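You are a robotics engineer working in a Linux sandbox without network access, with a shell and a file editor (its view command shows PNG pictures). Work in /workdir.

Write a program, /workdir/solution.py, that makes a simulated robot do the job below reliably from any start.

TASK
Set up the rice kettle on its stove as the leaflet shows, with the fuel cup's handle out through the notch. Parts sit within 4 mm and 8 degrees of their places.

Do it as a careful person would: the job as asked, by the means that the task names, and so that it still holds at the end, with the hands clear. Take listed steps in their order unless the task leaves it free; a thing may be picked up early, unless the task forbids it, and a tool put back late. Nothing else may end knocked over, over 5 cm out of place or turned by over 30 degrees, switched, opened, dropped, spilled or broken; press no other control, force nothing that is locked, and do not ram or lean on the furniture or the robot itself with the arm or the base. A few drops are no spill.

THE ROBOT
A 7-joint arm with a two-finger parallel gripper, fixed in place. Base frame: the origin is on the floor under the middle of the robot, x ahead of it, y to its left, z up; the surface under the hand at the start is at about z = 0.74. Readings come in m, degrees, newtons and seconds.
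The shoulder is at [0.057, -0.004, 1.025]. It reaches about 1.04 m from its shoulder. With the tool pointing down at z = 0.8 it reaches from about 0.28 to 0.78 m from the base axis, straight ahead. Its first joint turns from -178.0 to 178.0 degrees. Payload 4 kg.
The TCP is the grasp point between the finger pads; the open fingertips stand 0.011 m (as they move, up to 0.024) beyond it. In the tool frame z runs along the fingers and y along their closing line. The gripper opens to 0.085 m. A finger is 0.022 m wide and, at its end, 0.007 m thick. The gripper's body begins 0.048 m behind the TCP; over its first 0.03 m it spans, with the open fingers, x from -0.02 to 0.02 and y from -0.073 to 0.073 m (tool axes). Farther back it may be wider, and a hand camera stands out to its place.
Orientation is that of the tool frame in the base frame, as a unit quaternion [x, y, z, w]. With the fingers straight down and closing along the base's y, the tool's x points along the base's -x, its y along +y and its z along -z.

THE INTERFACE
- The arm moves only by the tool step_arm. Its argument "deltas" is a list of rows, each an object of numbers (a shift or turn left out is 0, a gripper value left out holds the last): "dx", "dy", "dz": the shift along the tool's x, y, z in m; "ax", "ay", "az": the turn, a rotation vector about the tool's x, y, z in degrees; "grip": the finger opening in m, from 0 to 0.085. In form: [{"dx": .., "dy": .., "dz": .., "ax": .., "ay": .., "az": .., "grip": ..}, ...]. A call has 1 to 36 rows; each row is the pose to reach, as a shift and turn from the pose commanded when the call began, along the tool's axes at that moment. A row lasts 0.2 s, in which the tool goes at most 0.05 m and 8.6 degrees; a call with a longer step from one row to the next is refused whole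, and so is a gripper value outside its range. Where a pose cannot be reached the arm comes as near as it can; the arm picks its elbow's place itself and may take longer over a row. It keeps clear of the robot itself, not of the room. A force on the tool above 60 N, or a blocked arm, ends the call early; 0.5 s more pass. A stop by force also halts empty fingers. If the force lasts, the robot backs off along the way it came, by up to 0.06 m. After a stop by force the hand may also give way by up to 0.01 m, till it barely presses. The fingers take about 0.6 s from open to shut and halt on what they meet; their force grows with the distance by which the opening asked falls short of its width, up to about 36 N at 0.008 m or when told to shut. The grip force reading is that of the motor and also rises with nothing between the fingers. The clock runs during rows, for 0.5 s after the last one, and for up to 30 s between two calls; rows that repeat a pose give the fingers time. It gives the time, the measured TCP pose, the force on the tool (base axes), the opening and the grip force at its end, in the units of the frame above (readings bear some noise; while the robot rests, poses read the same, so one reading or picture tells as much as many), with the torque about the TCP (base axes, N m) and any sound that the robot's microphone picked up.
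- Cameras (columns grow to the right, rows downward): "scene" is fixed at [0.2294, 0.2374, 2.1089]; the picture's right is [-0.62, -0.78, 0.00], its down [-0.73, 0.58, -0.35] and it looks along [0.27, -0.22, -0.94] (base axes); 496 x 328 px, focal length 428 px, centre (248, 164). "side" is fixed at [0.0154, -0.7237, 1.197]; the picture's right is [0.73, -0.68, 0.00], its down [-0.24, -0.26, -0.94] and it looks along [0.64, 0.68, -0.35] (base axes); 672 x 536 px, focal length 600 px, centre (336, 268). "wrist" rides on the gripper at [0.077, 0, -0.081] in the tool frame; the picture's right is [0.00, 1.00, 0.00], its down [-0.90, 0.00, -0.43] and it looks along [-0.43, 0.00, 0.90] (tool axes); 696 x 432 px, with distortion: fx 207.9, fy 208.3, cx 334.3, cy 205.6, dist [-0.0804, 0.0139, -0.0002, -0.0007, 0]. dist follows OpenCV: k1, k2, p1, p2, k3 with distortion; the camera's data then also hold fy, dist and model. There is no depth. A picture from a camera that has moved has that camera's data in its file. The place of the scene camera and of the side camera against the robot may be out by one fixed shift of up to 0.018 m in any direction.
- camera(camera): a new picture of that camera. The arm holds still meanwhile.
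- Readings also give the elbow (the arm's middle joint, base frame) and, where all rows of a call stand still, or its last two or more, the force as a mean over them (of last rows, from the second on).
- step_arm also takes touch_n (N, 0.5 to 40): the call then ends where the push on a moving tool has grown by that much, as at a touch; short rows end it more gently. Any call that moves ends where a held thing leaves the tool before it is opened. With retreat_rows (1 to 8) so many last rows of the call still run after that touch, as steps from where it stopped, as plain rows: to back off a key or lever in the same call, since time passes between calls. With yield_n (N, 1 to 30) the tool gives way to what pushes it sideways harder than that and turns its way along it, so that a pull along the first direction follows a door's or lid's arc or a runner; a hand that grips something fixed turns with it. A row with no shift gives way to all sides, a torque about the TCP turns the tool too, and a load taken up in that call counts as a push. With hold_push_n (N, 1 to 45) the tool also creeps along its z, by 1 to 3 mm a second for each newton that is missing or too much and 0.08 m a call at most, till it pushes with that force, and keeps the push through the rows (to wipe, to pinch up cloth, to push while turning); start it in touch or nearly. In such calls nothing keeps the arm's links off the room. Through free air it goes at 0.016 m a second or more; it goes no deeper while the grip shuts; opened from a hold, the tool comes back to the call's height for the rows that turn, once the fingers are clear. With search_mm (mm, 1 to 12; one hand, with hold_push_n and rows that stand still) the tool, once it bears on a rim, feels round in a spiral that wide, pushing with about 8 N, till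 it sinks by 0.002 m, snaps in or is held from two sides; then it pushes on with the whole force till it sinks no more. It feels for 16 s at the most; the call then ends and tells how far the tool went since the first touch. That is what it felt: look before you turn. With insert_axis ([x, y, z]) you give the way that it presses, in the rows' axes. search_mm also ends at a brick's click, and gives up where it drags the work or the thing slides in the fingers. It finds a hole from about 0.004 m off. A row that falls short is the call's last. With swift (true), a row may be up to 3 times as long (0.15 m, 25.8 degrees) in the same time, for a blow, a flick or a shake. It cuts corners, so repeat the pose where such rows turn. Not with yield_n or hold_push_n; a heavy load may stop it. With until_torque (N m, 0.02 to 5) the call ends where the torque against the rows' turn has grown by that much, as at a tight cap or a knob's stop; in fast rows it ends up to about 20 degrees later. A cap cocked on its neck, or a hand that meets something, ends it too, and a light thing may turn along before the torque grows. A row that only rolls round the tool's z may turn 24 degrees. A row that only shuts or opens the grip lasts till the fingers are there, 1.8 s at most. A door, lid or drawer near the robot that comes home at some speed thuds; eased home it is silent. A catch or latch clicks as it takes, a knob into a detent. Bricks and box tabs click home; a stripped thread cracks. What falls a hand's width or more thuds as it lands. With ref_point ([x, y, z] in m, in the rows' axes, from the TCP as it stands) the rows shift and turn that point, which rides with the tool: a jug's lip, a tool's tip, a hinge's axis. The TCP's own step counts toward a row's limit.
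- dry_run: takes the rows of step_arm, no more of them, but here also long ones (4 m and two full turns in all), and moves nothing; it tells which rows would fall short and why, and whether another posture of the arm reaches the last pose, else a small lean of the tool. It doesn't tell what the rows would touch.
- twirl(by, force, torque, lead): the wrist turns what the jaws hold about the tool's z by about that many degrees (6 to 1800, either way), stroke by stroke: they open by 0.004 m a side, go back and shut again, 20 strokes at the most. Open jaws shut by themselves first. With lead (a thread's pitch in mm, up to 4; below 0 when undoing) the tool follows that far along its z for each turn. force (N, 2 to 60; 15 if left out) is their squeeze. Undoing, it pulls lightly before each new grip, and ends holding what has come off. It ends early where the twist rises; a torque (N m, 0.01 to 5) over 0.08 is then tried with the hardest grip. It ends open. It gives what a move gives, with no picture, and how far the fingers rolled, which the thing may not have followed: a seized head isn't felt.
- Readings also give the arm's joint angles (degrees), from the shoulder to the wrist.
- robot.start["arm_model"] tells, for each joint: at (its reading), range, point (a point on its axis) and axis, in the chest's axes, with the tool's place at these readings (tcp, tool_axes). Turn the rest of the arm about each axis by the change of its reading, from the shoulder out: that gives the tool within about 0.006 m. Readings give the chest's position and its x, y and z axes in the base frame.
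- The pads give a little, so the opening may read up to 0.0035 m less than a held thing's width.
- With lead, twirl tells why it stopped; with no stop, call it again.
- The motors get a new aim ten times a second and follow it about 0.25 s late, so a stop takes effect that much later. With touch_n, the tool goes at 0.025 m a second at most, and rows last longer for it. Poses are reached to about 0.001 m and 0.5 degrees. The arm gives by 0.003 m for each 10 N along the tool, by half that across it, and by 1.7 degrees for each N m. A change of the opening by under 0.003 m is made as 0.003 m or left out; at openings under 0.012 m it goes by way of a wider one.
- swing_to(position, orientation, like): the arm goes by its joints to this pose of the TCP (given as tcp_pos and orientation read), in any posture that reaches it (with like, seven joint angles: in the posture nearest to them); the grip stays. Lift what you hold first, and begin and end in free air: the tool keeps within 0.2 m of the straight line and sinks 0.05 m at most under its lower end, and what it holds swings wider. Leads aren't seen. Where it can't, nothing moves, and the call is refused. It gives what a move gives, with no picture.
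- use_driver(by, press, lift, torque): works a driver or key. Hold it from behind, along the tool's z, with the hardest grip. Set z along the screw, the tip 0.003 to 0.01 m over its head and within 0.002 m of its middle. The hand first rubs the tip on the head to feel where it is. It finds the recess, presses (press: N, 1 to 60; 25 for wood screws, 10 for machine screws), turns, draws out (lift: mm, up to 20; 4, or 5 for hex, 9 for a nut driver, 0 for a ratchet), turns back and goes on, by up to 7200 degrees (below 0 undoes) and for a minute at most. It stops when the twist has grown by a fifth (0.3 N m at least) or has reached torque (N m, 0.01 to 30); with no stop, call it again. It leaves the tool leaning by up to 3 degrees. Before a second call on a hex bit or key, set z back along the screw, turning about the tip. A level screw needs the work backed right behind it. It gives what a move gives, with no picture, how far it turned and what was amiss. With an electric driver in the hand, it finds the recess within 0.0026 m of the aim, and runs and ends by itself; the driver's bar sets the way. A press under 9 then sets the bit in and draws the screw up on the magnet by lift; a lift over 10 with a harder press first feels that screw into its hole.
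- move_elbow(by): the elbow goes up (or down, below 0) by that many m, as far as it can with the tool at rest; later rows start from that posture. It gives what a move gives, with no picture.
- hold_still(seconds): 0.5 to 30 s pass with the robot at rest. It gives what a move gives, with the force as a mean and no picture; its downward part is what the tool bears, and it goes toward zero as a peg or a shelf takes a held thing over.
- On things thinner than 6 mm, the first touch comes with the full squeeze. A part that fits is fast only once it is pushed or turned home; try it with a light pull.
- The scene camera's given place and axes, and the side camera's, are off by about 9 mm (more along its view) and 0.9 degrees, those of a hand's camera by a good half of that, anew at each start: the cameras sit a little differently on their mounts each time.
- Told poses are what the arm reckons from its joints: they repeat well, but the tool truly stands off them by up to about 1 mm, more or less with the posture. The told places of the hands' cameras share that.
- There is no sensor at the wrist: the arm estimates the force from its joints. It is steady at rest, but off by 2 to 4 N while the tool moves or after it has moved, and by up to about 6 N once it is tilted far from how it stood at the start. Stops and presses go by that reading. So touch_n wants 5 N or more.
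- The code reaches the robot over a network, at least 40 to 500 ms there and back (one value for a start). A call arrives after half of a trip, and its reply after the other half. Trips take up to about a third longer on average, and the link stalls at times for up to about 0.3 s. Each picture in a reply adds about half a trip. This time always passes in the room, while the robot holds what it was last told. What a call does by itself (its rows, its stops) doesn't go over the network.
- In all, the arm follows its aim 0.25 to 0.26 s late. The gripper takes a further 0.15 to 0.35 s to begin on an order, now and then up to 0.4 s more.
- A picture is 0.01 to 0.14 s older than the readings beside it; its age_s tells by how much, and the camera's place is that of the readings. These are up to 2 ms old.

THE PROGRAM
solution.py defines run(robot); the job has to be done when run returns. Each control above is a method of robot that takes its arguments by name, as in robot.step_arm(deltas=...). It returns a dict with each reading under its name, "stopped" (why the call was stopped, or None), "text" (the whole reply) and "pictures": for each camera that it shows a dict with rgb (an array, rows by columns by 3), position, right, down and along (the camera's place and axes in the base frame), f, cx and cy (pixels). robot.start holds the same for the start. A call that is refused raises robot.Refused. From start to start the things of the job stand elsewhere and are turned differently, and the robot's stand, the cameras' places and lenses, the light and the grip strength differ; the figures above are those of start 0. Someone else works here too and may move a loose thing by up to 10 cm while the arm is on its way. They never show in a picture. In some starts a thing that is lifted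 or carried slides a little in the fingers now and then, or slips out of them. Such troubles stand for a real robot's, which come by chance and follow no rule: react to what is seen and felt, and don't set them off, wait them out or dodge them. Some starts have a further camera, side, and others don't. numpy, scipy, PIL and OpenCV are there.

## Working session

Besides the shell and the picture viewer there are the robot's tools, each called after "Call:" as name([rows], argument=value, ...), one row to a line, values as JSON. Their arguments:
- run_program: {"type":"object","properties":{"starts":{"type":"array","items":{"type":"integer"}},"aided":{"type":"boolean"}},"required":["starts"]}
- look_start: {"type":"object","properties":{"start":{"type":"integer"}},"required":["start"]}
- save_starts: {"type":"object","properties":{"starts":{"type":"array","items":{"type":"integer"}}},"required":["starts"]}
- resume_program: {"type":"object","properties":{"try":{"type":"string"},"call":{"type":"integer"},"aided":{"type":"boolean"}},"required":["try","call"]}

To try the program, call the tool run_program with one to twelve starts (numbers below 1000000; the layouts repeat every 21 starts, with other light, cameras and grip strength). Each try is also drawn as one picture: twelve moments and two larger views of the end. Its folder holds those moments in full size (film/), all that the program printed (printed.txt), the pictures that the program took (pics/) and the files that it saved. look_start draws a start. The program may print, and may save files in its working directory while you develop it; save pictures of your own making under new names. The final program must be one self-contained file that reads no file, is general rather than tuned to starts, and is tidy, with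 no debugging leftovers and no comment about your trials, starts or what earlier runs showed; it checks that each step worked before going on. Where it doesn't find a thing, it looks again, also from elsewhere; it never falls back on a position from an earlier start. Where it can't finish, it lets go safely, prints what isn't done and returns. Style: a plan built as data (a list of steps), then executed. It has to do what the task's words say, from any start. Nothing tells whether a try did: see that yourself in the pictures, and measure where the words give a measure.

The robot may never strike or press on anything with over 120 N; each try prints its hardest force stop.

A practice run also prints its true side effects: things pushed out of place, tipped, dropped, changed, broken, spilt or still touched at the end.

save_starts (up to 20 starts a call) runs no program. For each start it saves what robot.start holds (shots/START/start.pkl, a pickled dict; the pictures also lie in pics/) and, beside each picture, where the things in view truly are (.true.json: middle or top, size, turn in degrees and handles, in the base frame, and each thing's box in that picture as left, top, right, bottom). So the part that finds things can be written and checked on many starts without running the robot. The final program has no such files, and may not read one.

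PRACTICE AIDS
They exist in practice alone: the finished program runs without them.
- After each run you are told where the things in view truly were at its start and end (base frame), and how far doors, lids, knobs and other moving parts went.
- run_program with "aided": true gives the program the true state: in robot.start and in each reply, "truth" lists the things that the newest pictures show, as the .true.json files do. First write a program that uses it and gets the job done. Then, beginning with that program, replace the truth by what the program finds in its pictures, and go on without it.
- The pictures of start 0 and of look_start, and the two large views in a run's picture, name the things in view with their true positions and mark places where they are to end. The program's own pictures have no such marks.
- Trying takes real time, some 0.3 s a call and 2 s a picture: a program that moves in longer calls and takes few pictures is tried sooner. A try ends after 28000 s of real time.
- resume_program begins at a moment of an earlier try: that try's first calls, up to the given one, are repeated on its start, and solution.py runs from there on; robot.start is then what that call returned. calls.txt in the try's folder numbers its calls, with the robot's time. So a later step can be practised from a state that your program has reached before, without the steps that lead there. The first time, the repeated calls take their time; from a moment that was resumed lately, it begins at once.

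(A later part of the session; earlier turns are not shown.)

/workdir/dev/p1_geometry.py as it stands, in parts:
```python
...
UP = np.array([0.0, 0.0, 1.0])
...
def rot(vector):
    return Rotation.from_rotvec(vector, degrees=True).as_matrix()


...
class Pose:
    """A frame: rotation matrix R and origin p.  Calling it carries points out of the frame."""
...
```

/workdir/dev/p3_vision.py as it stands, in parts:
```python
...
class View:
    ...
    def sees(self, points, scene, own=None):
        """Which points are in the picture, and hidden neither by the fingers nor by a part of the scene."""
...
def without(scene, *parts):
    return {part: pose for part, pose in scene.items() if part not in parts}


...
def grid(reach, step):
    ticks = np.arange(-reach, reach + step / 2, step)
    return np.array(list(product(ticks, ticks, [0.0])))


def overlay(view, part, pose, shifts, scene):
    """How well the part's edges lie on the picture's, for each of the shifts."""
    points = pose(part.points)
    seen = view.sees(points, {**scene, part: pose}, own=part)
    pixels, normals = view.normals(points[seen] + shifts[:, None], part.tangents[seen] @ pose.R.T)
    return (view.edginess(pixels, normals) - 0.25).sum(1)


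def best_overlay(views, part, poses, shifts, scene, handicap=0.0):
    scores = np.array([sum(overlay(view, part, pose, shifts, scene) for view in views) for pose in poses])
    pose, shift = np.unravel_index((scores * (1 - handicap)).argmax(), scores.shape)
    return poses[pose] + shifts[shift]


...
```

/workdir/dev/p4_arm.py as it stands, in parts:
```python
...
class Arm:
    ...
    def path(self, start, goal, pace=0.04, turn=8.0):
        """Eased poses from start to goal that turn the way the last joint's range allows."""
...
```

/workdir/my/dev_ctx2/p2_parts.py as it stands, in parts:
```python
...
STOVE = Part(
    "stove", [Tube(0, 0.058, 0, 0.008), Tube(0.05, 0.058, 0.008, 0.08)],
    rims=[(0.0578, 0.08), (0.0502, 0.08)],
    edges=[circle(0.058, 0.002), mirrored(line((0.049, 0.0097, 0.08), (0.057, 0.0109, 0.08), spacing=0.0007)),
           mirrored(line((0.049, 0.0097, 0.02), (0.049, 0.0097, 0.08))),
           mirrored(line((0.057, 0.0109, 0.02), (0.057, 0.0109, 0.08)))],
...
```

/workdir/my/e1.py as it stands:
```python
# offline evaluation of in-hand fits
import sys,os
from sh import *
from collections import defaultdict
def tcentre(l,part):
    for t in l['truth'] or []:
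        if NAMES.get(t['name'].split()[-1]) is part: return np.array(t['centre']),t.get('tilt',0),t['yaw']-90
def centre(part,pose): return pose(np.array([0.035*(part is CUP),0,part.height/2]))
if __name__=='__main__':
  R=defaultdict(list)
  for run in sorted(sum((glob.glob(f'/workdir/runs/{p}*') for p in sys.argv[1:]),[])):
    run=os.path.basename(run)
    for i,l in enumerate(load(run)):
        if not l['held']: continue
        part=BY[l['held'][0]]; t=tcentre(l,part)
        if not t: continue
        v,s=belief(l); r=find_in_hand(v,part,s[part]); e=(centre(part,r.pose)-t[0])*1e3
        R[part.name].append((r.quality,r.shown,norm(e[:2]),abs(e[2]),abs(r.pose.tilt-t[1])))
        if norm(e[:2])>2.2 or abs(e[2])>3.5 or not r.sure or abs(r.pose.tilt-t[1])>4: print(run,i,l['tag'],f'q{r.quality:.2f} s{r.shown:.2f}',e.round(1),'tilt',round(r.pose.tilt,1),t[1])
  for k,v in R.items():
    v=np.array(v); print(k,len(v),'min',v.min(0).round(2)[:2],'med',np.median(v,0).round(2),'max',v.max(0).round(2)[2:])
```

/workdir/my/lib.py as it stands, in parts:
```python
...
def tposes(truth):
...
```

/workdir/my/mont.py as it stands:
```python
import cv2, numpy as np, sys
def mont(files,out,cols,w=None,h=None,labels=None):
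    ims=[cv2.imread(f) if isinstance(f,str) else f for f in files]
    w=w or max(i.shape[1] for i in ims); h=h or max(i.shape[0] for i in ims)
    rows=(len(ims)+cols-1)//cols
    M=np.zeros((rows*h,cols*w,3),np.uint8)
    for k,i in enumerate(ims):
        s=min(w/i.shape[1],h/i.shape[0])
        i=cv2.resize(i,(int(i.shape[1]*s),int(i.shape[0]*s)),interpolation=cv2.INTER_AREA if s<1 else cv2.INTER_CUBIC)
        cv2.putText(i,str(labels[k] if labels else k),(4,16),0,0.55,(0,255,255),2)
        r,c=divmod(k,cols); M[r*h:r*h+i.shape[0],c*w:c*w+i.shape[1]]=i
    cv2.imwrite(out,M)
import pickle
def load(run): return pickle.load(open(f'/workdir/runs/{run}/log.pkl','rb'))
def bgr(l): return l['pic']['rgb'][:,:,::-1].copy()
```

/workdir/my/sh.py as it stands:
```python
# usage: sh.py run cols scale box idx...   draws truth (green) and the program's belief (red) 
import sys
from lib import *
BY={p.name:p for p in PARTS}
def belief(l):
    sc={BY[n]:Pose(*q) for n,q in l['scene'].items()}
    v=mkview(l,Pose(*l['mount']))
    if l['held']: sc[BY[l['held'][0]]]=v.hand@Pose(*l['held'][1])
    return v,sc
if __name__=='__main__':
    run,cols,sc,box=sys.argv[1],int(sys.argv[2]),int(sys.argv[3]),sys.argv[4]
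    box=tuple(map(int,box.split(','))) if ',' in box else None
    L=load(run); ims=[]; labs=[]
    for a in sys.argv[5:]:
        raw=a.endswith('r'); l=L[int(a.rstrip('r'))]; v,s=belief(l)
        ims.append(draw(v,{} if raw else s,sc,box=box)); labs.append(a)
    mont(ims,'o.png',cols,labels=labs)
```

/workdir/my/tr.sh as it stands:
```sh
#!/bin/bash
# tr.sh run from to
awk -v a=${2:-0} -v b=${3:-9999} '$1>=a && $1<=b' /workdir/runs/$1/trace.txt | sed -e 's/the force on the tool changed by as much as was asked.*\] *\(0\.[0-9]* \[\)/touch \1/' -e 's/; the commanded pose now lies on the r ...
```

Call:
run_program(starts=[21,22,23,24,26,27,28,29,30,31,32,33], aided=true)

```text
start 21: the program ran to its end; ended at 457 s after 263 calls; force stops 0; side effects: none; picture: runs/015_start21/film.png
truly, at the start (base frame, m): round stove slab middle [0.535, 0.011, 0.749], turned -85.0 degrees; clay stove middle [0.555, 0.176, 0.78], turned -87.0 degrees; iron fuel cup middle [0.618, 0.315, 0.753], turned 109.0 degrees; blue fuel block middle [0.52, -0.262, 0.755], turned -5.0 degrees; iron stove ring middle [0.724, 0.169, 0.749], turned -60.0 degrees; flanged rice kettle middle [0.484, -0.162, 0.776], turned -173.0 degrees; steamer insert middle [0.754, -0.395, 0.755], turned 27.0 degrees; wooden kettle lid middle [0.673, -0.199, 0.761], turned 142.0 degrees
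truly, at the end (base frame, m): round stove slab middle [0.535, 0.011, 0.749], turned -85.0 degrees; clay stove middle [0.533, 0.011, 0.792], turned -89.0 degrees; iron fuel cup middle [0.499, 0.009, 0.773], turned -88.0 degrees; blue fuel block middle [0.536, 0.011, 0.783], turned 28.0 degrees; iron stove ring middle [0.533, 0.012, 0.833], turned -83.0 degrees; flanged rice kettle middle [0.534, 0.011, 0.848], turned -155.0 degrees; steamer insert middle [0.535, 0.011, 0.861], turned 57.0 degrees; wooden kettle lid middle [0.534, 0.011, 0.899], turned 91.0 degrees
Setback: the ring slipped out of the fingers.
Setback: the steamer slipped out of the fingers.
The rice kettle is set up.

start 22: the program ran to its end; ended at 443 s after 216 calls; force stops 0; side effects: none; picture: runs/015_start22/film.png
truly, at the start (base frame, m): round stove slab middle [0.577, 0.066, 0.749], turned 3.0 degrees; clay stove middle [0.491, 0.268, 0.78], turned -72.0 degrees; iron fuel cup middle [0.518, 0.436, 0.753], turned 39.0 degrees; blue fuel block middle [0.431, -0.203, 0.755], turned 128.0 degrees; iron stove ring middle [0.734, 0.243, 0.749], turned -96.0 degrees; flanged rice kettle middle [0.545, -0.128, 0.776], turned -17.0 degrees; steamer insert middle [0.714, -0.358, 0.755], turned 58.0 degrees; wooden kettle lid middle [0.749, -0.099, 0.761], turned 176.0 degrees
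truly, at the end (base frame, m): round stove slab middle [0.577, 0.066, 0.749], turned 3.0 degrees; clay stove middle [0.577, 0.066, 0.792], turned -92.0 degrees; iron fuel cup middle [0.542, 0.067, 0.773], turned -91.0 degrees; blue fuel block middle [0.579, 0.066, 0.783], turned 158.0 degrees; iron stove ring middle [0.577, 0.066, 0.833], turned -112.0 degrees; flanged rice kettle middle [0.579, 0.066, 0.848], turned 12.0 degrees; steamer insert middle [0.578, 0.066, 0.861], turned 88.0 degrees; wooden kettle lid middle [0.578, 0.067, 0.899], turned -91.0 degrees
The rice kettle is set up.

start 23: the program ran to its end; ended at 538 s after 273 calls; force stops 0; side effects: none; picture: runs/015_start23/film.png
truly, at the start (base frame, m): round stove slab middle [0.584, 0.029, 0.749], turned -74.0 degrees; clay stove middle [0.373, 0.266, 0.78], turned -12.0 degrees; iron fuel cup middle [0.669, 0.48, 0.753], turned 174.0 degrees; blue fuel block middle [0.722, -0.112, 0.755], turned -67.0 degrees; iron stove ring middle [0.699, 0.267, 0.749], turned 39.0 degrees; flanged rice kettle middle [0.457, -0.17, 0.776], turned 108.0 degrees; steamer insert middle [0.707, -0.288, 0.755], turned 157.0 degrees; wooden kettle lid middle [0.76, 0.084, 0.761], turned -178.0 degrees
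truly, at the end (base frame, m): round stove slab middle [0.584, 0.029, 0.749], turned -74.0 degrees; clay stove middle [0.583, 0.029, 0.792], turned -91.0 degrees; iron fuel cup middle [0.549, 0.03, 0.773], turned -90.0 degrees; blue fuel block middle [0.584, 0.031, 0.783], turned -51.0 degrees; iron stove ring middle [0.584, 0.029, 0.833], turned 1.0 degrees; flanged rice kettle middle [0.584, 0.03, 0.848], turned 136.0 degrees; steamer insert middle [0.584, 0.03, 0.861], turned -173.0 degrees; wooden kettle lid middle [0.583, 0.03, 0.899], turned 90.0 degrees
Setback: the fingers did not close on the fuel cup.
The rice kettle is set up.

start 24: the program ran to its end; ended at 408 s after 197 calls; force stops 0; side effects: none; picture: runs/015_start24/film.png
truly, at the start (base frame, m): round stove slab middle [0.44, 0.129, 0.749], turned 118.0 degrees; clay stove middle [0.669, 0.15, 0.78], turned -150.0 degrees; iron fuel cup middle [0.566, 0.377, 0.753], turned -96.0 degrees; blue fuel block middle [0.602, -0.415, 0.755], turned 74.0 degrees; iron stove ring middle [0.731, 0.332, 0.749], turned 73.0 degrees; flanged rice kettle middle [0.496, -0.11, 0.776], turned -91.0 degrees; steamer insert middle [0.683, -0.262, 0.755], turned -95.0 degrees; wooden kettle lid middle [0.738, -0.062, 0.761], turned -47.0 degrees
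truly, at the end (base frame, m): round stove slab middle [0.44, 0.129, 0.749], turned 118.0 degrees; clay stove middle [0.44, 0.13, 0.792], turned -87.0 degrees; iron fuel cup middle [0.406, 0.128, 0.773], turned -87.0 degrees; blue fuel block middle [0.441, 0.129, 0.783], turned 137.0 degrees; iron stove ring middle [0.441, 0.131, 0.833], turned 59.0 degrees; flanged rice kettle middle [0.441, 0.129, 0.848], turned -64.0 degrees; steamer insert middle [0.441, 0.13, 0.861], turned -47.0 degrees; wooden kettle lid middle [0.44, 0.129, 0.899], turned -88.0 degrees
The rice kettle is set up.

start 26: the program ran to its end; ended at 464 s after 213 calls; force stops 0; side effects: none; picture: runs/015_start26/film.png
truly, at the start (base frame, m): round stove slab middle [0.524, -0.017, 0.749], turned 74.0 degrees; clay stove middle [0.445, 0.179, 0.78], turned 167.0 degrees; iron fuel cup middle [0.577, 0.361, 0.753], turned 5.0 degrees; blue fuel block middle [0.341, -0.069, 0.755], turned 171.0 degrees; iron stove ring middle [0.643, 0.176, 0.749], turned -172.0 degrees; flanged rice kettle middle [0.616, -0.198, 0.776], turned -91.0 degrees; steamer insert middle [0.634, -0.395, 0.755], turned 99.0 degrees; wooden kettle lid middle [0.746, -0.048, 0.761], turned -46.0 degrees
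truly, at the end (base frame, m): round stove slab middle [0.524, -0.017, 0.749], turned 74.0 degrees; clay stove middle [0.525, -0.017, 0.792], turned -90.0 degrees; iron fuel cup middle [0.49, -0.018, 0.773], turned -88.0 degrees; blue fuel block middle [0.525, -0.017, 0.783], turned -169.0 degrees; iron stove ring middle [0.525, -0.017, 0.833], turned 169.0 degrees; flanged rice kettle middle [0.525, -0.017, 0.848], turned -75.0 degrees; steamer insert middle [0.525, -0.017, 0.861], turned 129.0 degrees; wooden kettle lid middle [0.524, -0.017, 0.899], turned -89.0 degrees
Setback: the fingers did not close on the fuel block.
The rice kettle is set up.

start 27: the program ran to its end; ended at 436 s after 221 calls; force stops 0; side effects: none; picture: runs/015_start27/film.png
truly, at the start (base frame, m): round stove slab middle [0.579, 0.0, 0.749], turned -90.0 degrees; clay stove middle [0.442, 0.183, 0.78], turned -164.0 degrees; iron fuel cup middle [0.508, 0.359, 0.753], turned 9.0 degrees; blue fuel block middle [0.596, -0.338, 0.755], turned -162.0 degrees; iron stove ring middle [0.732, 0.263, 0.749], turned 4.0 degrees; flanged rice kettle middle [0.392, -0.209, 0.776], turned -5.0 degrees; steamer insert middle [0.718, -0.325, 0.755], turned 121.0 degrees; wooden kettle lid middle [0.682, -0.164, 0.761], turned -70.0 degrees; leaflet middle [0.922, -0.057, 0.873], turned -93.0 degrees
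truly, at the end (base frame, m): round stove slab middle [0.579, 0.0, 0.749], turned -90.0 degrees; clay stove middle [0.579, 0.001, 0.792], turned -94.0 degrees; iron fuel cup middle [0.544, 0.003, 0.773], turned -94.0 degrees; blue fuel block middle [0.579, 0.0, 0.783], turned -136.0 degrees; iron stove ring middle [0.579, 0.0, 0.833], turned -18.0 degrees; flanged rice kettle middle [0.58, 0.0, 0.848], turned 34.0 degrees; steamer insert middle [0.58, 0.0, 0.861], turned 146.0 degrees; wooden kettle lid middle [0.579, 0.001, 0.899], turned -94.0 degrees
The rice kettle is set up.

start 28: the program ran to its end; ended at 367 s after 218 calls; force stops 0; side effects: none; picture: runs/015_start28/film.png
truly, at the start (base frame, m): round stove slab middle [0.64, 0.088, 0.749], turned 106.0 degrees; clay stove middle [0.393, 0.155, 0.78], turned 120.0 degrees; iron fuel cup middle [0.571, 0.385, 0.753], turned -46.0 degrees; blue fuel block middle [0.582, -0.192, 0.755], turned 43.0 degrees; iron stove ring middle [0.737, 0.369, 0.749], turned -80.0 degrees; flanged rice kettle middle [0.604, -0.087, 0.776], turned -177.0 degrees; steamer insert middle [0.533, -0.364, 0.755], turned 153.0 degrees; wooden kettle lid middle [0.754, -0.09, 0.761], turned -108.0 degrees
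truly, at the end (base frame, m): round stove slab middle [0.64, 0.088, 0.749], turned 106.0 degrees; clay stove middle [0.64, 0.088, 0.792], turned -92.0 degrees; iron fuel cup middle [0.606, 0.088, 0.773], turned -90.0 degrees; blue fuel block middle [0.64, 0.088, 0.783], turned 71.0 degrees; iron stove ring middle [0.64, 0.088, 0.833], turned -104.0 degrees; flanged rice kettle middle [0.641, 0.089, 0.848], turned -161.0 degrees; steamer insert middle [0.64, 0.088, 0.861], turned -166.0 degrees; wooden kettle lid middle [0.641, 0.088, 0.899], turned -92.0 degrees; leaflet middle [0.941, 0.115, 0.873], turned -90.0 degrees
Setback: the ring slipped out of the fingers.
The rice kettle is set up.

start 29: the program ran to its end; ended at 571 s after 267 calls; force stops 0; side effects: none; picture: runs/015_start29/film.png
truly, at the start (base frame, m): round stove slab middle [0.678, 0.099, 0.749], turned -171.0 degrees; clay stove middle [0.45, 0.315, 0.78], turned 85.0 degrees; iron fuel cup middle [0.671, 0.45, 0.753], turned 73.0 degrees; blue fuel block middle [0.737, -0.216, 0.755], turned 62.0 degrees; iron stove ring middle [0.677, 0.29, 0.749], turned -65.0 degrees; flanged rice kettle middle [0.486, -0.207, 0.776], turned -170.0 degrees; steamer insert middle [0.415, -0.023, 0.755], turned 70.0 degrees; wooden kettle lid middle [0.63, -0.117, 0.761], turned 96.0 degrees
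truly, at the end (base frame, m): round stove slab middle [0.678, 0.099, 0.749], turned -171.0 degrees; clay stove middle [0.677, 0.099, 0.792], turned -90.0 degrees; iron fuel cup middle [0.643, 0.097, 0.773], turned -87.0 degrees; blue fuel block middle [0.679, 0.098, 0.783], turned 69.0 degrees; iron stove ring middle [0.677, 0.098, 0.833], turned -84.0 degrees; flanged rice kettle middle [0.677, 0.099, 0.848], turned -138.0 degrees; steamer insert middle [0.678, 0.099, 0.861], turned 89.0 degrees; wooden kettle lid middle [0.677, 0.099, 0.899], turned 90.0 degrees; leaflet middle [0.946, 0.072, 0.873], turned -91.0 degrees
Setback: the fuel block slipped out of the fingers.
Setback: the fingers did not close on the lid.
The rice kettle is set up.

start 30: the program ran to its end; ended at 410 s after 232 calls; force stops 0; side effects: none; picture: runs/015_start30/film.png
truly, at the start (base frame, m): round stove slab middle [0.498, -0.043, 0.749], turned -12.0 degrees; clay stove middle [0.454, 0.133, 0.78], turned 90.0 degrees; iron fuel cup middle [0.541, 0.321, 0.753], turned 128.0 degrees; blue fuel block middle [0.589, -0.404, 0.755], turned 30.0 degrees; iron stove ring middle [0.761, 0.203, 0.749], turned -52.0 degrees; flanged rice kettle middle [0.405, -0.247, 0.776], turned 69.0 degrees; steamer insert middle [0.688, -0.025, 0.755], turned 30.0 degrees; wooden kettle lid middle [0.728, -0.405, 0.761], turned 68.0 degrees
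truly, at the end (base frame, m): round stove slab middle [0.498, -0.043, 0.749], turned -12.0 degrees; clay stove middle [0.497, -0.043, 0.792], turned -90.0 degrees; iron fuel cup middle [0.462, -0.043, 0.773], turned -89.0 degrees; blue fuel block middle [0.498, -0.043, 0.783], turned 59.0 degrees; iron stove ring middle [0.497, -0.043, 0.833], turned -76.0 degrees; flanged rice kettle middle [0.497, -0.042, 0.848], turned 96.0 degrees; steamer insert middle [0.498, -0.042, 0.861], turned 32.0 degrees; wooden kettle lid middle [0.497, -0.042, 0.899], turned 90.0 degrees
The rice kettle is set up.

start 31: the program ran to its end; ended at 482 s after 257 calls; force stops 0; side effects: none; picture: runs/015_start31/film.png
truly, at the start (base frame, m): round stove slab middle [0.539, -0.018, 0.749], turned -111.0 degrees; clay stove middle [0.503, 0.178, 0.78], turned 113.0 degrees; iron fuel cup middle [0.552, 0.373, 0.753], turned 116.0 degrees; blue fuel block middle [0.697, -0.462, 0.755], turned -167.0 degrees; iron stove ring middle [0.751, 0.064, 0.749], turned -176.0 degrees; flanged rice kettle middle [0.544, -0.215, 0.776], turned 84.0 degrees; steamer insert middle [0.611, -0.348, 0.755], turned 92.0 degrees; wooden kettle lid middle [0.789, -0.303, 0.761], turned 33.0 degrees
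truly, at the end (base frame, m): round stove slab middle [0.539, -0.018, 0.749], turned -111.0 degrees; clay stove middle [0.539, -0.017, 0.792], turned -91.0 degrees; iron fuel cup middle [0.504, -0.018, 0.773], turned -91.0 degrees; blue fuel block middle [0.539, -0.019, 0.783], turned -123.0 degrees; iron stove ring middle [0.539, -0.018, 0.833], turned 177.0 degrees; flanged rice kettle middle [0.539, -0.018, 0.848], turned 112.0 degrees; steamer insert middle [0.539, -0.019, 0.861], turned 118.0 degrees; wooden kettle lid middle [0.538, -0.018, 0.899], turned 89.0 degrees
The rice kettle is set up.

start 32: the program ran to its end; ended at 751 s after 418 calls; force stops 0; side effects: none; picture: runs/015_start32/film.png
truly, at the start (base frame, m): round stove slab middle [0.517, -0.039, 0.749], turned 91.0 degrees; clay stove middle [0.342, 0.028, 0.78], turned 27.0 degrees; iron fuel cup middle [0.737, 0.211, 0.753], turned 150.0 degrees; blue fuel block middle [0.78, -0.325, 0.755], turned -105.0 degrees; iron stove ring middle [0.742, 0.061, 0.749], turned -96.0 degrees; flanged rice kettle middle [0.471, -0.258, 0.776], turned 65.0 degrees; steamer insert middle [0.585, -0.47, 0.755], turned -45.0 degrees; wooden kettle lid middle [0.737, -0.223, 0.761], turned -98.0 degrees
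truly, at the end (base frame, m): round stove slab middle [0.517, -0.039, 0.749], turned 91.0 degrees; clay stove middle [0.517, -0.039, 0.792], turned -153.0 degrees; iron fuel cup middle [0.542, 0.141, 0.754], turned -86.0 degrees; blue fuel block middle [0.78, -0.325, 0.755], turned -105.0 degrees; iron stove ring middle [0.742, 0.061, 0.749], turned -96.0 degrees; flanged rice kettle middle [0.471, -0.258, 0.776], turned 65.0 degrees; steamer insert middle [0.585, -0.47, 0.755], turned -45.0 degrees; wooden kettle lid middle [0.737, -0.223, 0.761], turned -98.0 degrees
Setback: the fuel cup did not sink into its place.
Setback: the fuel cup did not sink into its place.
Setback: the fuel cup did not sink into its place.
Setback: the fuel cup did not sink into its place.
Setback: the stack was not found.
Setback: the stack was not found.
Setback: the stack was not found.
Setback: the stack was not found.
Setback: the stack was not found.
Setback: the stack was not found.
Setback: the stack was not found.
Setback: the stack was not found.
Setback: the stack was not found.
Setback: the stack was not found.
Setback: the stack was not found.
Setback: the stack was not found.
Not finished. Not in place: fuel cup, fuel block, ring, kettle, steamer, lid

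start 33: the program ran to its end; ended at 529 s after 254 calls; force stops 0; side effects: none; picture: runs/015_start33/film.png
truly, at the start (base frame, m): round stove slab middle [0.633, 0.166, 0.749], turned 10.0 degrees; clay stove middle [0.54, 0.362, 0.78], turned 103.0 degrees; iron fuel cup middle [0.435, 0.586, 0.753], turned 175.0 degrees; blue fuel block middle [0.426, -0.216, 0.755], turned 107.0 degrees; iron stove ring middle [0.715, 0.441, 0.749], turned 119.0 degrees; flanged rice kettle middle [0.572, -0.035, 0.776], turned 128.0 degrees; steamer insert middle [0.649, -0.246, 0.755], turned -19.0 degrees; wooden kettle lid middle [0.758, -0.043, 0.761], turned -121.0 degrees
truly, at the end (base frame, m): round stove slab middle [0.633, 0.166, 0.749], turned 10.0 degrees; clay stove middle [0.633, 0.165, 0.792], turned -92.0 degrees; iron fuel cup middle [0.598, 0.167, 0.773], turned -90.0 degrees; blue fuel block middle [0.633, 0.166, 0.783], turned 151.0 degrees; iron stove ring middle [0.633, 0.165, 0.833], turned 101.0 degrees; flanged rice kettle middle [0.633, 0.166, 0.848], turned 142.0 degrees; steamer insert middle [0.633, 0.166, 0.861], turned 10.0 degrees; wooden kettle lid middle [0.633, 0.166, 0.899], turned -92.0 degrees; leaflet middle [0.949, 0.148, 0.873], turned -88.0 degrees
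Setback: the steamer slipped out of the fingers.
Setback: the lid slipped out of the fingers.
The rice kettle is set up.
```

```bash
cd /workdir/my; ./tr.sh 015_start32 20 110 | cut -c1-150 | head -70; python3 - <<'E'
from lib import *
L=load('015_start32')
for i,l in enumerate(L[:22]):
    print(i,l['n'],l['tag'][-25:],[(t['centre'],t['yaw'],t.get('tilt')) for t in l['truth'] if 'clay' in t['name']])
E
```

```text
 21 55s pic 8 advance:stove/locate
 21 55s locate stove [0.3419 0.0290 0.7400 y0.9 t0.0] err [-0.1 1. -0. ] 63.9 q0.61 s0.66
 24 64s pic 9 advance:stove/pick
 24 64s refresh True stove [0.3415 0.0288 0.7400 y0.9 t0.0] err [-0.5 0.8 -0. ] 63.9 q0.60 s0.58
 29 73s pic 10 advance:stove/pick
 29 73s held [-0.5 0.1 1.3] [-0.4 -0.6 0.1] q0.69 w 0.008 err [ 0.5 0.2 -0.2] 64.7
 29 73s pick stove J [-6, 24, -22, 125, 16, 33, 108] lean 0
 31 81s pic 11 advance:stove/seat
 31 81s held [0.2 0.8 0.5] [-0.4 0. 0.1] q0.57 w 0.008 err [ 0.4 -0.1 -0.8] 64.3
 34 86s pic 12 advance:stove/seat
 34 86s stack True [ 0.32 -0.16 -0. ] err [ 0.2 0.5 -0.3]
 37 92s seated stove [-0.2 -0.5 -0.7] [1.4, 0.3, 1.8]
 43 102s pic 13 inspect
 45 105s pic 14 inspect
 45 105s stack True [-0.6 0.44 0. ] err [-0.4 0.9 -0.3]
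 45 105s sits stove True [-0.4 -0.6 -0. ] tilt 0.0 turn 0.3 q0.47 s0.68 err [ 0.2 0.3 -0.3] 64.8
 48 110s pic 15 advance:fuel cup/locate
 48 110s locate fuel cup [0.7193 0.1810 0.7400 y60.6 t0.0] err [-0.2 0.4 -0. ] 0.6 q0.78 s0.71
 52 120s pic 16 advance:fuel cup/pick
 52 120s refresh True fuel cup [0.7196 0.1803 0.7400 y60.5 t0.0] err [ 0.1 -0.3 -0. ] 0.5 q0.79 s0.77
 57 128s pic 17 advance:fuel cup/pick
 57 128s held [-0.6 -0.6 0.7] [-0. -0.3 -0.1] q0.78 w 0.0479 err [-0.1 -0.2 -0.6] -0.4
 57 128s pick fuel cup J [23, 67, 27, 43, -25, 74, -110] lean 0
 65 149s pic 18 advance:fuel cup/locate
 65 149s locate fuel cup [0.6603 0.1806 0.7400 y60.8 t0.0] err [ 0.2 0.2 -0. ] -0.2 q0.78 s0.69
 69 158s pic 19 advance:fuel cup/pick
 69 158s refresh True fuel cup [0.6604 0.1805 0.7400 y60.7 t0.0] err [ 0.3 0.1 -0. ] -0.3 q0.80 s0.71
 74 167s pic 20 advance:fuel cup/pick
 74 167s held [ 0.5 -0.5 1.2] [-0.1 -0.5 -0.1] q0.92 w 0.014 err [-0.3 -0.4 -1.4] -0.2
 74 167s pick fuel cup J [26, 66, 17, 42, -16, 74, -133] lean 0
 76 173s pic 21 advance:fuel cup/seat
 76 173s held [-0. -0.1 -0.1] [-0.1 0.1 0. ] q0.92 w 0.014 err [ 0.5 0. -0.5] -0.4
 79 177s pic 22 advance:fuel cup/seat
 79 177s stack True [ 0.85 0.51 -0. ] err [ 1. 0.8 -0.3] 64.9
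 81 182s # stopped in row 8: touch 0.014 [-0.1, -0.3, 1.9]
 84 187s pic 23 advance:fuel cup/seat
 84 187s held [-0.2 0.2 -0.3] [-0.1 0.1 0. ] q0.93 w 0.014 err [ 0.2 0.3 -0.1] -0.4
 87 192s pic 24 advance:fuel cup/seat
 87 192s stack True [-0.4 -1.22 0. ] err [ 0.6 -0.4 -0.3] 65.1
 89 197s # stopped in row 8: touch 0.014 [1.5, -0.3, 1.8]
 92 202s pic 25 advance:fuel cup/seat
 92 202s held [-0.2 -0.4 -0.4] [-0.1 0.2 -0.2] q0.93 w 0.014 err [ 0.4 1.2 -0.5] 0.4
 95 207s pic 26 advance:fuel cup/seat
 95 207s stack True [-0.07 1.27 0. ] err [ 0.5 0.9 -0.3] 65.3
 97 211s # stopped in row 8: touch 0.014 [-0.4, 0.2, 1.9]
100 217s pic 27 advance:fuel cup/seat
100 217s held [-0.1 -0. 0.2] [-0.1 -0.1 0.1] q0.92 w 0.014 err [ 0.4 0.1 -0.2] -0.5
103 221s pic 28 advance:fuel cup/seat
103 221s stack True [-0.39 -1.17 -0. ] err [ 0.1 -0.3 -0.3] 65.4
105 226s # stopped in row 8: touch 0.014 [-0.7, 0.7, 1.8]
106 228s SETBACK seat the fuel cup did not sink into its place
0 3 take_stock/survey [([0.342, 0.028, 0.78], 27.0, 0)]
1 5 take_stock/survey [([0.342, 0.028, 0.78], 27.0, 0)]
2 7 take_stock/survey [([0.342, 0.028, 0.78], 27.0, 0)]
3 9 take_stock/survey [([0.342, 0.028, 0.78], 27.0, 0)]
4 11 take_stock/calibrate_on [([0.342, 0.028, 0.78], 27.0, 0)]
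5 13 take_stock/calibrate_on [([0.342, 0.028, 0.78], 27.0, 0)]
6 16 take_stock/calibrate_on [([0.342, 0.028, 0.78], 27.0, 0)]
7 19 take_stock/calibrate_on [([0.342, 0.028, 0.78], 27.0, 0)]
8 21 advance:stove/locate [([0.342, 0.028, 0.78], 27.0, 0)]
9 24 advance:stove/pick [([0.342, 0.028, 0.78], 27.0, 0)]
10 29 advance:stove/pick [([0.342, 0.029, 0.804], 26.0, 1)]
11 31 advance:stove/seat [([0.394, 0.008, 0.825], -153.0, 0)]
12 34 advance:stove/seat [([0.516, -0.039, 0.813], -153.0, 0)]
13 43 inspect [([0.516, -0.039, 0.792], -153.0, 0)]
14 45 inspect [([0.516, -0.039, 0.792], -153.0, 0)]
15 48 advance:fuel cup/locate [([0.516, -0.039, 0.792], -153.0, 0)]
16 52 advance:fuel cup/pick [([0.516, -0.039, 0.792], -153.0, 0)]
17 57 advance:fuel cup/pick [([0.516, -0.039, 0.792], -153.0, 0)]
18 65 advance:fuel cup/locate [([0.516, -0.039, 0.792], -153.0, 0)]
19 69 advance:fuel cup/pick [([0.516, -0.039, 0.792], -153.0, 0)]
20 74 advance:fuel cup/pick [([0.516, -0.039, 0.792], -153.0, 0)]
21 76 advance:fuel cup/seat [([0.516, -0.039, 0.792], -153.0, 0)]
```

```bash
cd /workdir/my; python3 sh.py 015_start32 2 2 174,40,494,340 8 9 13 14
```

```text
(no output)
```

View /workdir/my/o.png

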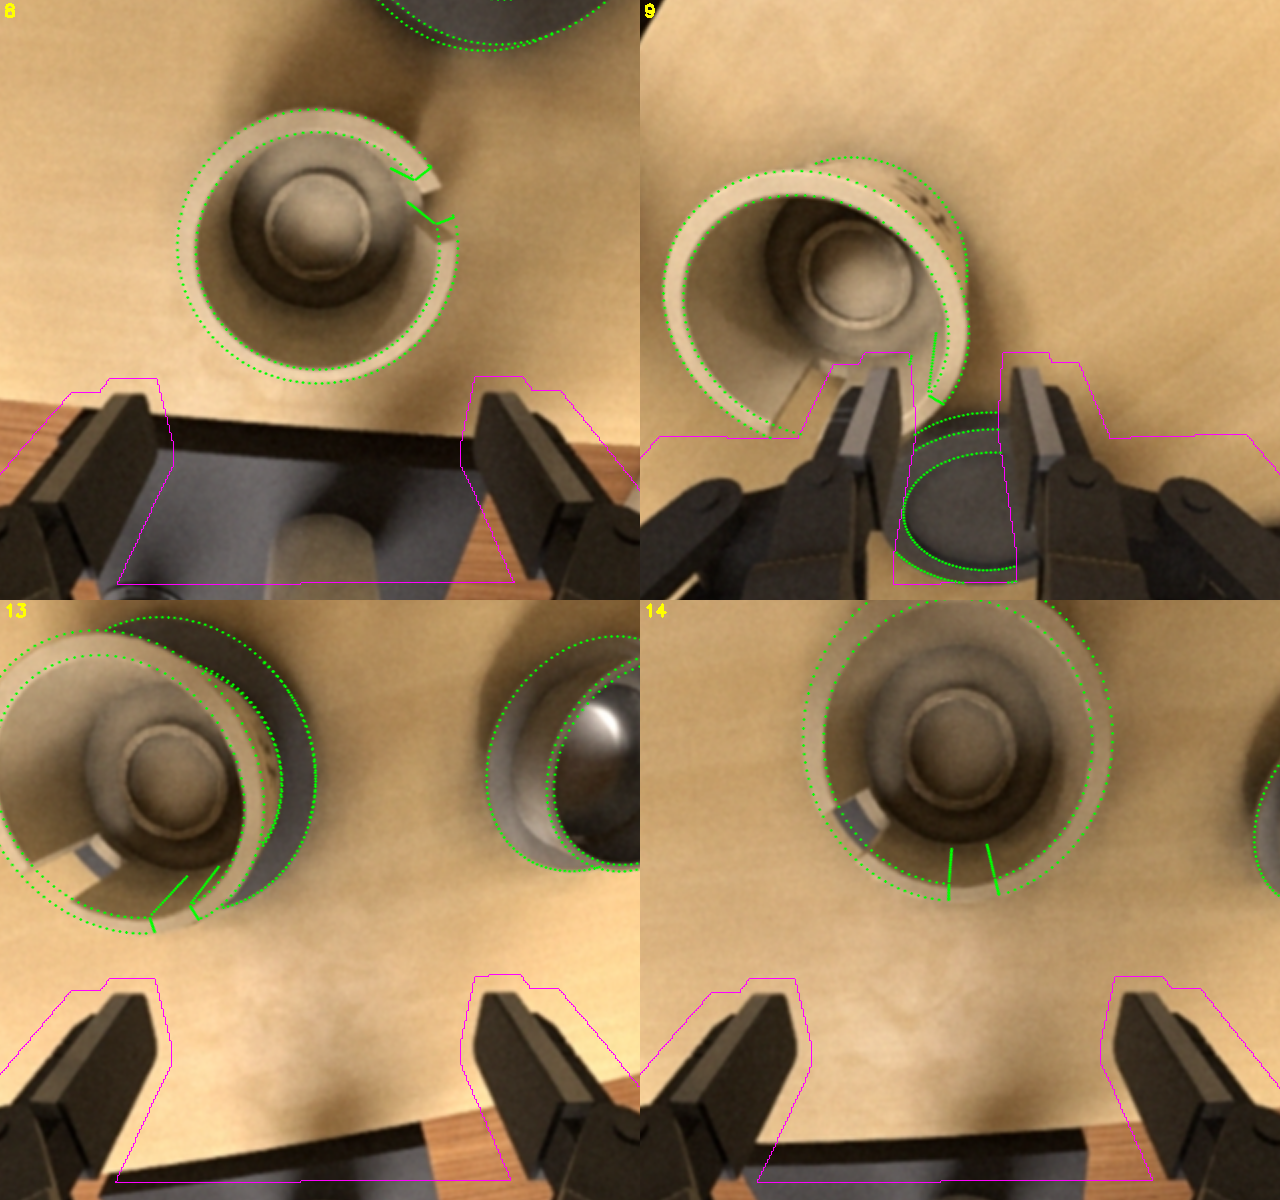

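```bash
cd /workdir/my; cat > e4.py <<'E'
import sys,os
from e1 import *
def cases(pats,part,tags):
  for run in sorted(sum((glob.glob(f'/workdir/runs/{p}*') for p in pats),[])):
    run=os.path.basename(run)
    for i,l in enumerate(load(run)):
        if any(t in l['tag'] for t in tags) and not l['held'] and 'scene' in l:
            T=tposes(l['truth'])
            if part in T: yield run,i,l,T
if __name__=='__main__':
  for run,i,l,T in cases(['008','012','013','014','015'],STOVE,['stove/locate','locate:stove']):
    v,s=belief(l); s=without(s,STOVE)
    pose=best_overlay([v],STOVE,[T[STOVE]],grid(0.003,0.00125),s)
    ys=np.arange(-180,180,2.5)
    sc=np.array([overlay(v,STOVE,pose@Pose(R=rot(y*UP)),grid(0.001,0.001),s).max() for y in ys])
    near=abs(ys)<6; far=abs(ys)>12
    n=[v.sees((pose@Pose(R=rot(y*UP)))(STOVE.points),{STOVE:pose@Pose(R=rot(y*UP))},own=STOVE).sum() for y in (0,ys[far][sc[far].argmax()])]
    print(run,i,'near',round(sc[near].max(),1),ys[near][sc[near].argmax()],'far',round(sc[far].max(),1),ys[far][sc[far].argmax()],'med',round(np.median(sc),1),n)
E
python3 e4.py
```

```text
008_start0 8 near 137.3 0.0 far 110.4 22.5 med 90.7 [np.int64(272), np.int64(272)]
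008_start1 8 near 132.8 0.0 far 104.8 -22.5 med 84.7 [np.int64(272), np.int64(273)]
008_start10 8 near 122.6 0.0 far 102.4 22.5 med 83.5 [np.int64(274), np.int64(274)]
008_start2 8 near 118.0 2.5 far 98.9 -20.0 med 83.4 [np.int64(272), np.int64(272)]
008_start3 8 near 127.4 -2.5 far 101.9 20.0 med 80.8 [np.int64(274), np.int64(273)]
008_start4 8 near 116.0 0.0 far 92.4 -22.5 med 71.7 [np.int64(272), np.int64(273)]
008_start4 12 near 126.4 0.0 far 101.4 -22.5 med 79.6 [np.int64(272), np.int64(273)]
008_start6 8 near 120.6 -2.5 far 97.2 -25.0 med 79.7 [np.int64(274), np.int64(274)]
008_start7 8 near 118.5 0.0 far 96.3 22.5 med 76.6 [np.int64(274), np.int64(274)]
008_start8 8 near 128.7 0.0 far 112.1 -20.0 med 89.5 [np.int64(274), np.int64(274)]
008_start9 8 near 123.5 0.0 far 103.7 22.5 med 86.0 [np.int64(274), np.int64(274)]
012_start4 8 near 115.8 0.0 far 91.3 -22.5 med 71.2 [np.int64(272), np.int64(272)]
012_start8 8 near 130.1 2.5 far 110.6 -20.0 med 87.9 [np.int64(274), np.int64(274)]
013_start12 8 near 132.1 0.0 far 106.5 -22.5 med 90.3 [np.int64(274), np.int64(274)]
013_start13 8 near 121.3 0.0 far 93.7 -22.5 med 77.0 [np.int64(272), np.int64(272)]
013_start14 8 near 128.8 0.0 far 104.4 -22.5 med 86.4 [np.int64(274), np.int64(274)]
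013_start15 8 near 122.3 2.5 far 103.4 -22.5 med 87.7 [np.int64(274), np.int64(273)]
013_start16 8 near 130.3 0.0 far 108.6 22.5 med 89.9 [np.int64(274), np.int64(274)]
013_start17 8 near 140.0 0.0 far 112.5 -22.5 med 91.2 [np.int64(273), np.int64(274)]
013_start18 8 near 113.0 2.5 far 101.3 -22.5 med 79.2 [np.int64(274), np.int64(274)]
013_start19 8 near 86.7 -2.5 far 74.4 -25.0 med 59.9 [np.int64(274), np.int64(274)]
013_start4 8 near 113.6 0.0 far 87.8 -22.5 med 69.3 [np.int64(272), np.int64(272)]
014_start11 8 near 121.8 0.0 far 117.7 -167.5 med 96.4 [np.int64(292), np.int64(298)]
014_start11 9 near 146.5 0.0 far 137.8 90.0 med 109.9 [np.int64(303), np.int64(308)]
014_start25 8 near 118.1 0.0 far 92.0 -22.5 med 71.6 [np.int64(272), np.int64(272)]
015_start21 8 near 131.2 0.0 far 101.6 -22.5 med 79.9 [np.int64(272), np.int64(272)]
015_start22 8 near 140.2 0.0 far 111.4 22.5 med 91.8 [np.int64(273), np.int64(272)]
015_start23 8 near 116.0 2.5 far 97.7 -20.0 med 84.7 [np.int64(273), np.int64(272)]
015_start24 8 near 116.0 -2.5 far 92.0 20.0 med 73.0 [np.int64(274), np.int64(273)]
015_start26 8 near 122.4 0.0 far 107.7 22.5 med 90.2 [np.int64(274), np.int64(274)]
015_start27 8 near 122.7 -2.5 far 97.1 -25.0 med 81.1 [np.int64(274), np.int64(274)]
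015_start28 8 near 120.2 0.0 far 95.9 22.5 med 79.5 [np.int64(274), np.int64(274)]
015_start29 16 near 126.2 0.0 far 103.5 -22.5 med 83.0 [np.int64(274), np.int64(274)]
015_start30 8 near 116.2 0.0 far 96.8 -22.5 med 77.0 [np.int64(274), np.int64(274)]
015_start31 8 near 126.9 0.0 far 106.1 22.5 med 83.2 [np.int64(274), np.int64(274)]
015_start32 8 near 119.6 0.0 far 115.8 65.0 med 94.7 [np.int64(274), np.int64(284)]
015_start33 8 near 132.8 0.0 far 110.6 22.5 med 92.3 [np.int64(274), np.int64(274)]
```

```bash
cd /workdir/my; ./tr.sh 015_start32 106 400 | cut -c1-150 | grep -v "pic\|held\|stopped in" | awk '!/stack True/ || NR%4==0' | head -50; ./tr.sh 015_start32 100 400 | grep "pic.*inspect" | head -22 | tr '\n' ';'
```

```text
106 228s SETBACK seat the fuel cup did not sink into its place
116 249s sits stove True [-0.4 -0.6 -0. ] tilt 0.0 turn 1.0 q0.54 s0.68 err [ 0.2 0.5 -0.4] 65.5
119 254s locate fuel cup [0.6075 0.1416 0.7400 y-177.7 t0.0] err [ 0.5 0.3 -0. ] 0.3 q0.86 s0.71
122 259s refresh True fuel cup [0.6074 0.1414 0.7400 y-177.6 t0.0] err [ 0.4 0.2 -0. ] 0.4 q0.87 s0.71
148 305s stack True [ 0.23 -0.32 -0.01] err [ 1.5 -0.2 -0.4] 65.5
159 326s SETBACK seat the fuel cup did not sink into its place
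169 347s sits stove True [-0.4 -0.6 -0. ] tilt 0.0 turn 1.0 q0.51 s0.68 err [-0.5 0.5 -0.4] 65.5
172 352s locate fuel cup [0.6077 0.1414 0.7400 y-177.7 t0.0] err [-0.3 0.2 -0. ] 0.3 q0.85 s0.71
175 357s refresh True fuel cup [0.6076 0.1415 0.7400 y-177.7 t0.0] err [-0.4 0.3 -0. ] 0.3 q0.86 s0.71
193 388s stack True [ 0.02 0.83 -0.01] err [ 0.6 0.5 -0.4] 66.1
212 424s SETBACK seat the fuel cup did not sink into its place
222 445s stack True [-0.73 -0.5 -0.02] err [-0.6 0.4 -0.4] 66.9
222 445s sits stove True [-0.4 -0.6 -0. ] tilt 0.6 turn 2.4 q0.51 s0.68 err [-0.6 0.4 -0.4] 66.9
225 450s locate fuel cup [0.6072 0.1428 0.7400 y-175.7 t0.0] err [ 0.3 0.4 -0. ] 0.3 q0.85 s0.71
228 456s refresh True fuel cup [0.6071 0.1429 0.7400 y-175.7 t0.0] err [ 0.2 0.5 -0. ] 0.3 q0.85 s0.71
238 472s stack True [ 0.96 -0.41 -0. ] err [ 0.4 -0. -0.4] 66.9
265 523s SETBACK seat the fuel cup did not sink into its place
275 543s stack False [0. 0. 0.] err [-1.4 2.9 -0.8] 66.9
281 552s sits stove True [-0.7 0.1 -0.4] tilt 14.3 turn -64.3 q0.51 s0.68 err [-0.2 2.5 -0.8] 0.2
285 558s stack False [0. 0. 0.] err [-0.2 2.5 -0.8] 0.2
291 566s SETBACK trace_stack the stack was not found
295 572s stack False [0. 0. 0.] err [-0.2 2.5 -0.8] 0.2
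301 581s SETBACK trace_stack the stack was not found
305 586s stack False [0. 0. 0.] err [-0.2 2.5 -0.8] 0.2
311 596s SETBACK trace_stack the stack was not found
315 601s stack False [0. 0. 0.] err [-0.2 2.5 -0.8] 0.2
321 610s SETBACK trace_stack the stack was not found
325 615s stack False [0. 0. 0.] err [-0.2 2.5 -0.8] 0.2
327 618s sits stove True [-0.7 0.1 -0.4] tilt 14.3 turn -65.6 q0.51 s0.68 err [-1.2 1.5 -0.8] -1.1
331 624s stack False [0. 0. 0.] err [-1.2 1.5 -0.8] -1.1
337 633s SETBACK trace_stack the stack was not found
341 638s stack False [0. 0. 0.] err [-1.2 1.5 -0.8] -1.1
347 647s SETBACK trace_stack the stack was not found
351 653s stack False [0. 0. 0.] err [-1.2 1.5 -0.8] -1.1
357 662s SETBACK trace_stack the stack was not found
361 667s stack False [0. 0. 0.] err [-1.2 1.5 -0.8] -1.1
367 676s SETBACK trace_stack the stack was not found
371 682s stack False [0. 0. 0.] err [-1.2 1.5 -0.8] -1.1
377 691s SETBACK trace_stack the stack was not found
381 696s stack False [0. 0. 0.] err [-1.2 1.5 -0.8] -1.1
387 705s SETBACK trace_stack the stack was not found
391 711s stack False [0. 0. 0.] err [-1.2 1.5 -0.8] -1.1
397 720s SETBACK trace_stack the stack was not found
114 246s pic 29 inspect;116 249s pic 30 inspect;167 345s pic 42 inspect;169 347s pic 43 inspect;220 443s pic 55 inspect;222 445s pic 56 inspect;273 541s pic 68 inspect;275 543s pic 69 inspect;277 546s pic 70 inspect/trace_stack;279 549s pic 71 inspect/trace_stack;281 552s pic 72 inspect/trace_stack;283 555s pic 73 inspect;285 558s pic 74 inspect;287 560s pic 75 inspect/trace_stack;289 563s pic 76 inspect/trace_stack;291 566s pic 77 inspect/trace_stack;293 570s pic 78 inspect;295 572s pic 79 inspect;297 575s pic 80 inspect/trace_stack;299 578s pic 81 inspect/trace_stack;301 581s pic 82 inspect/trace_stack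;303 584s pic 83 inspect;
```

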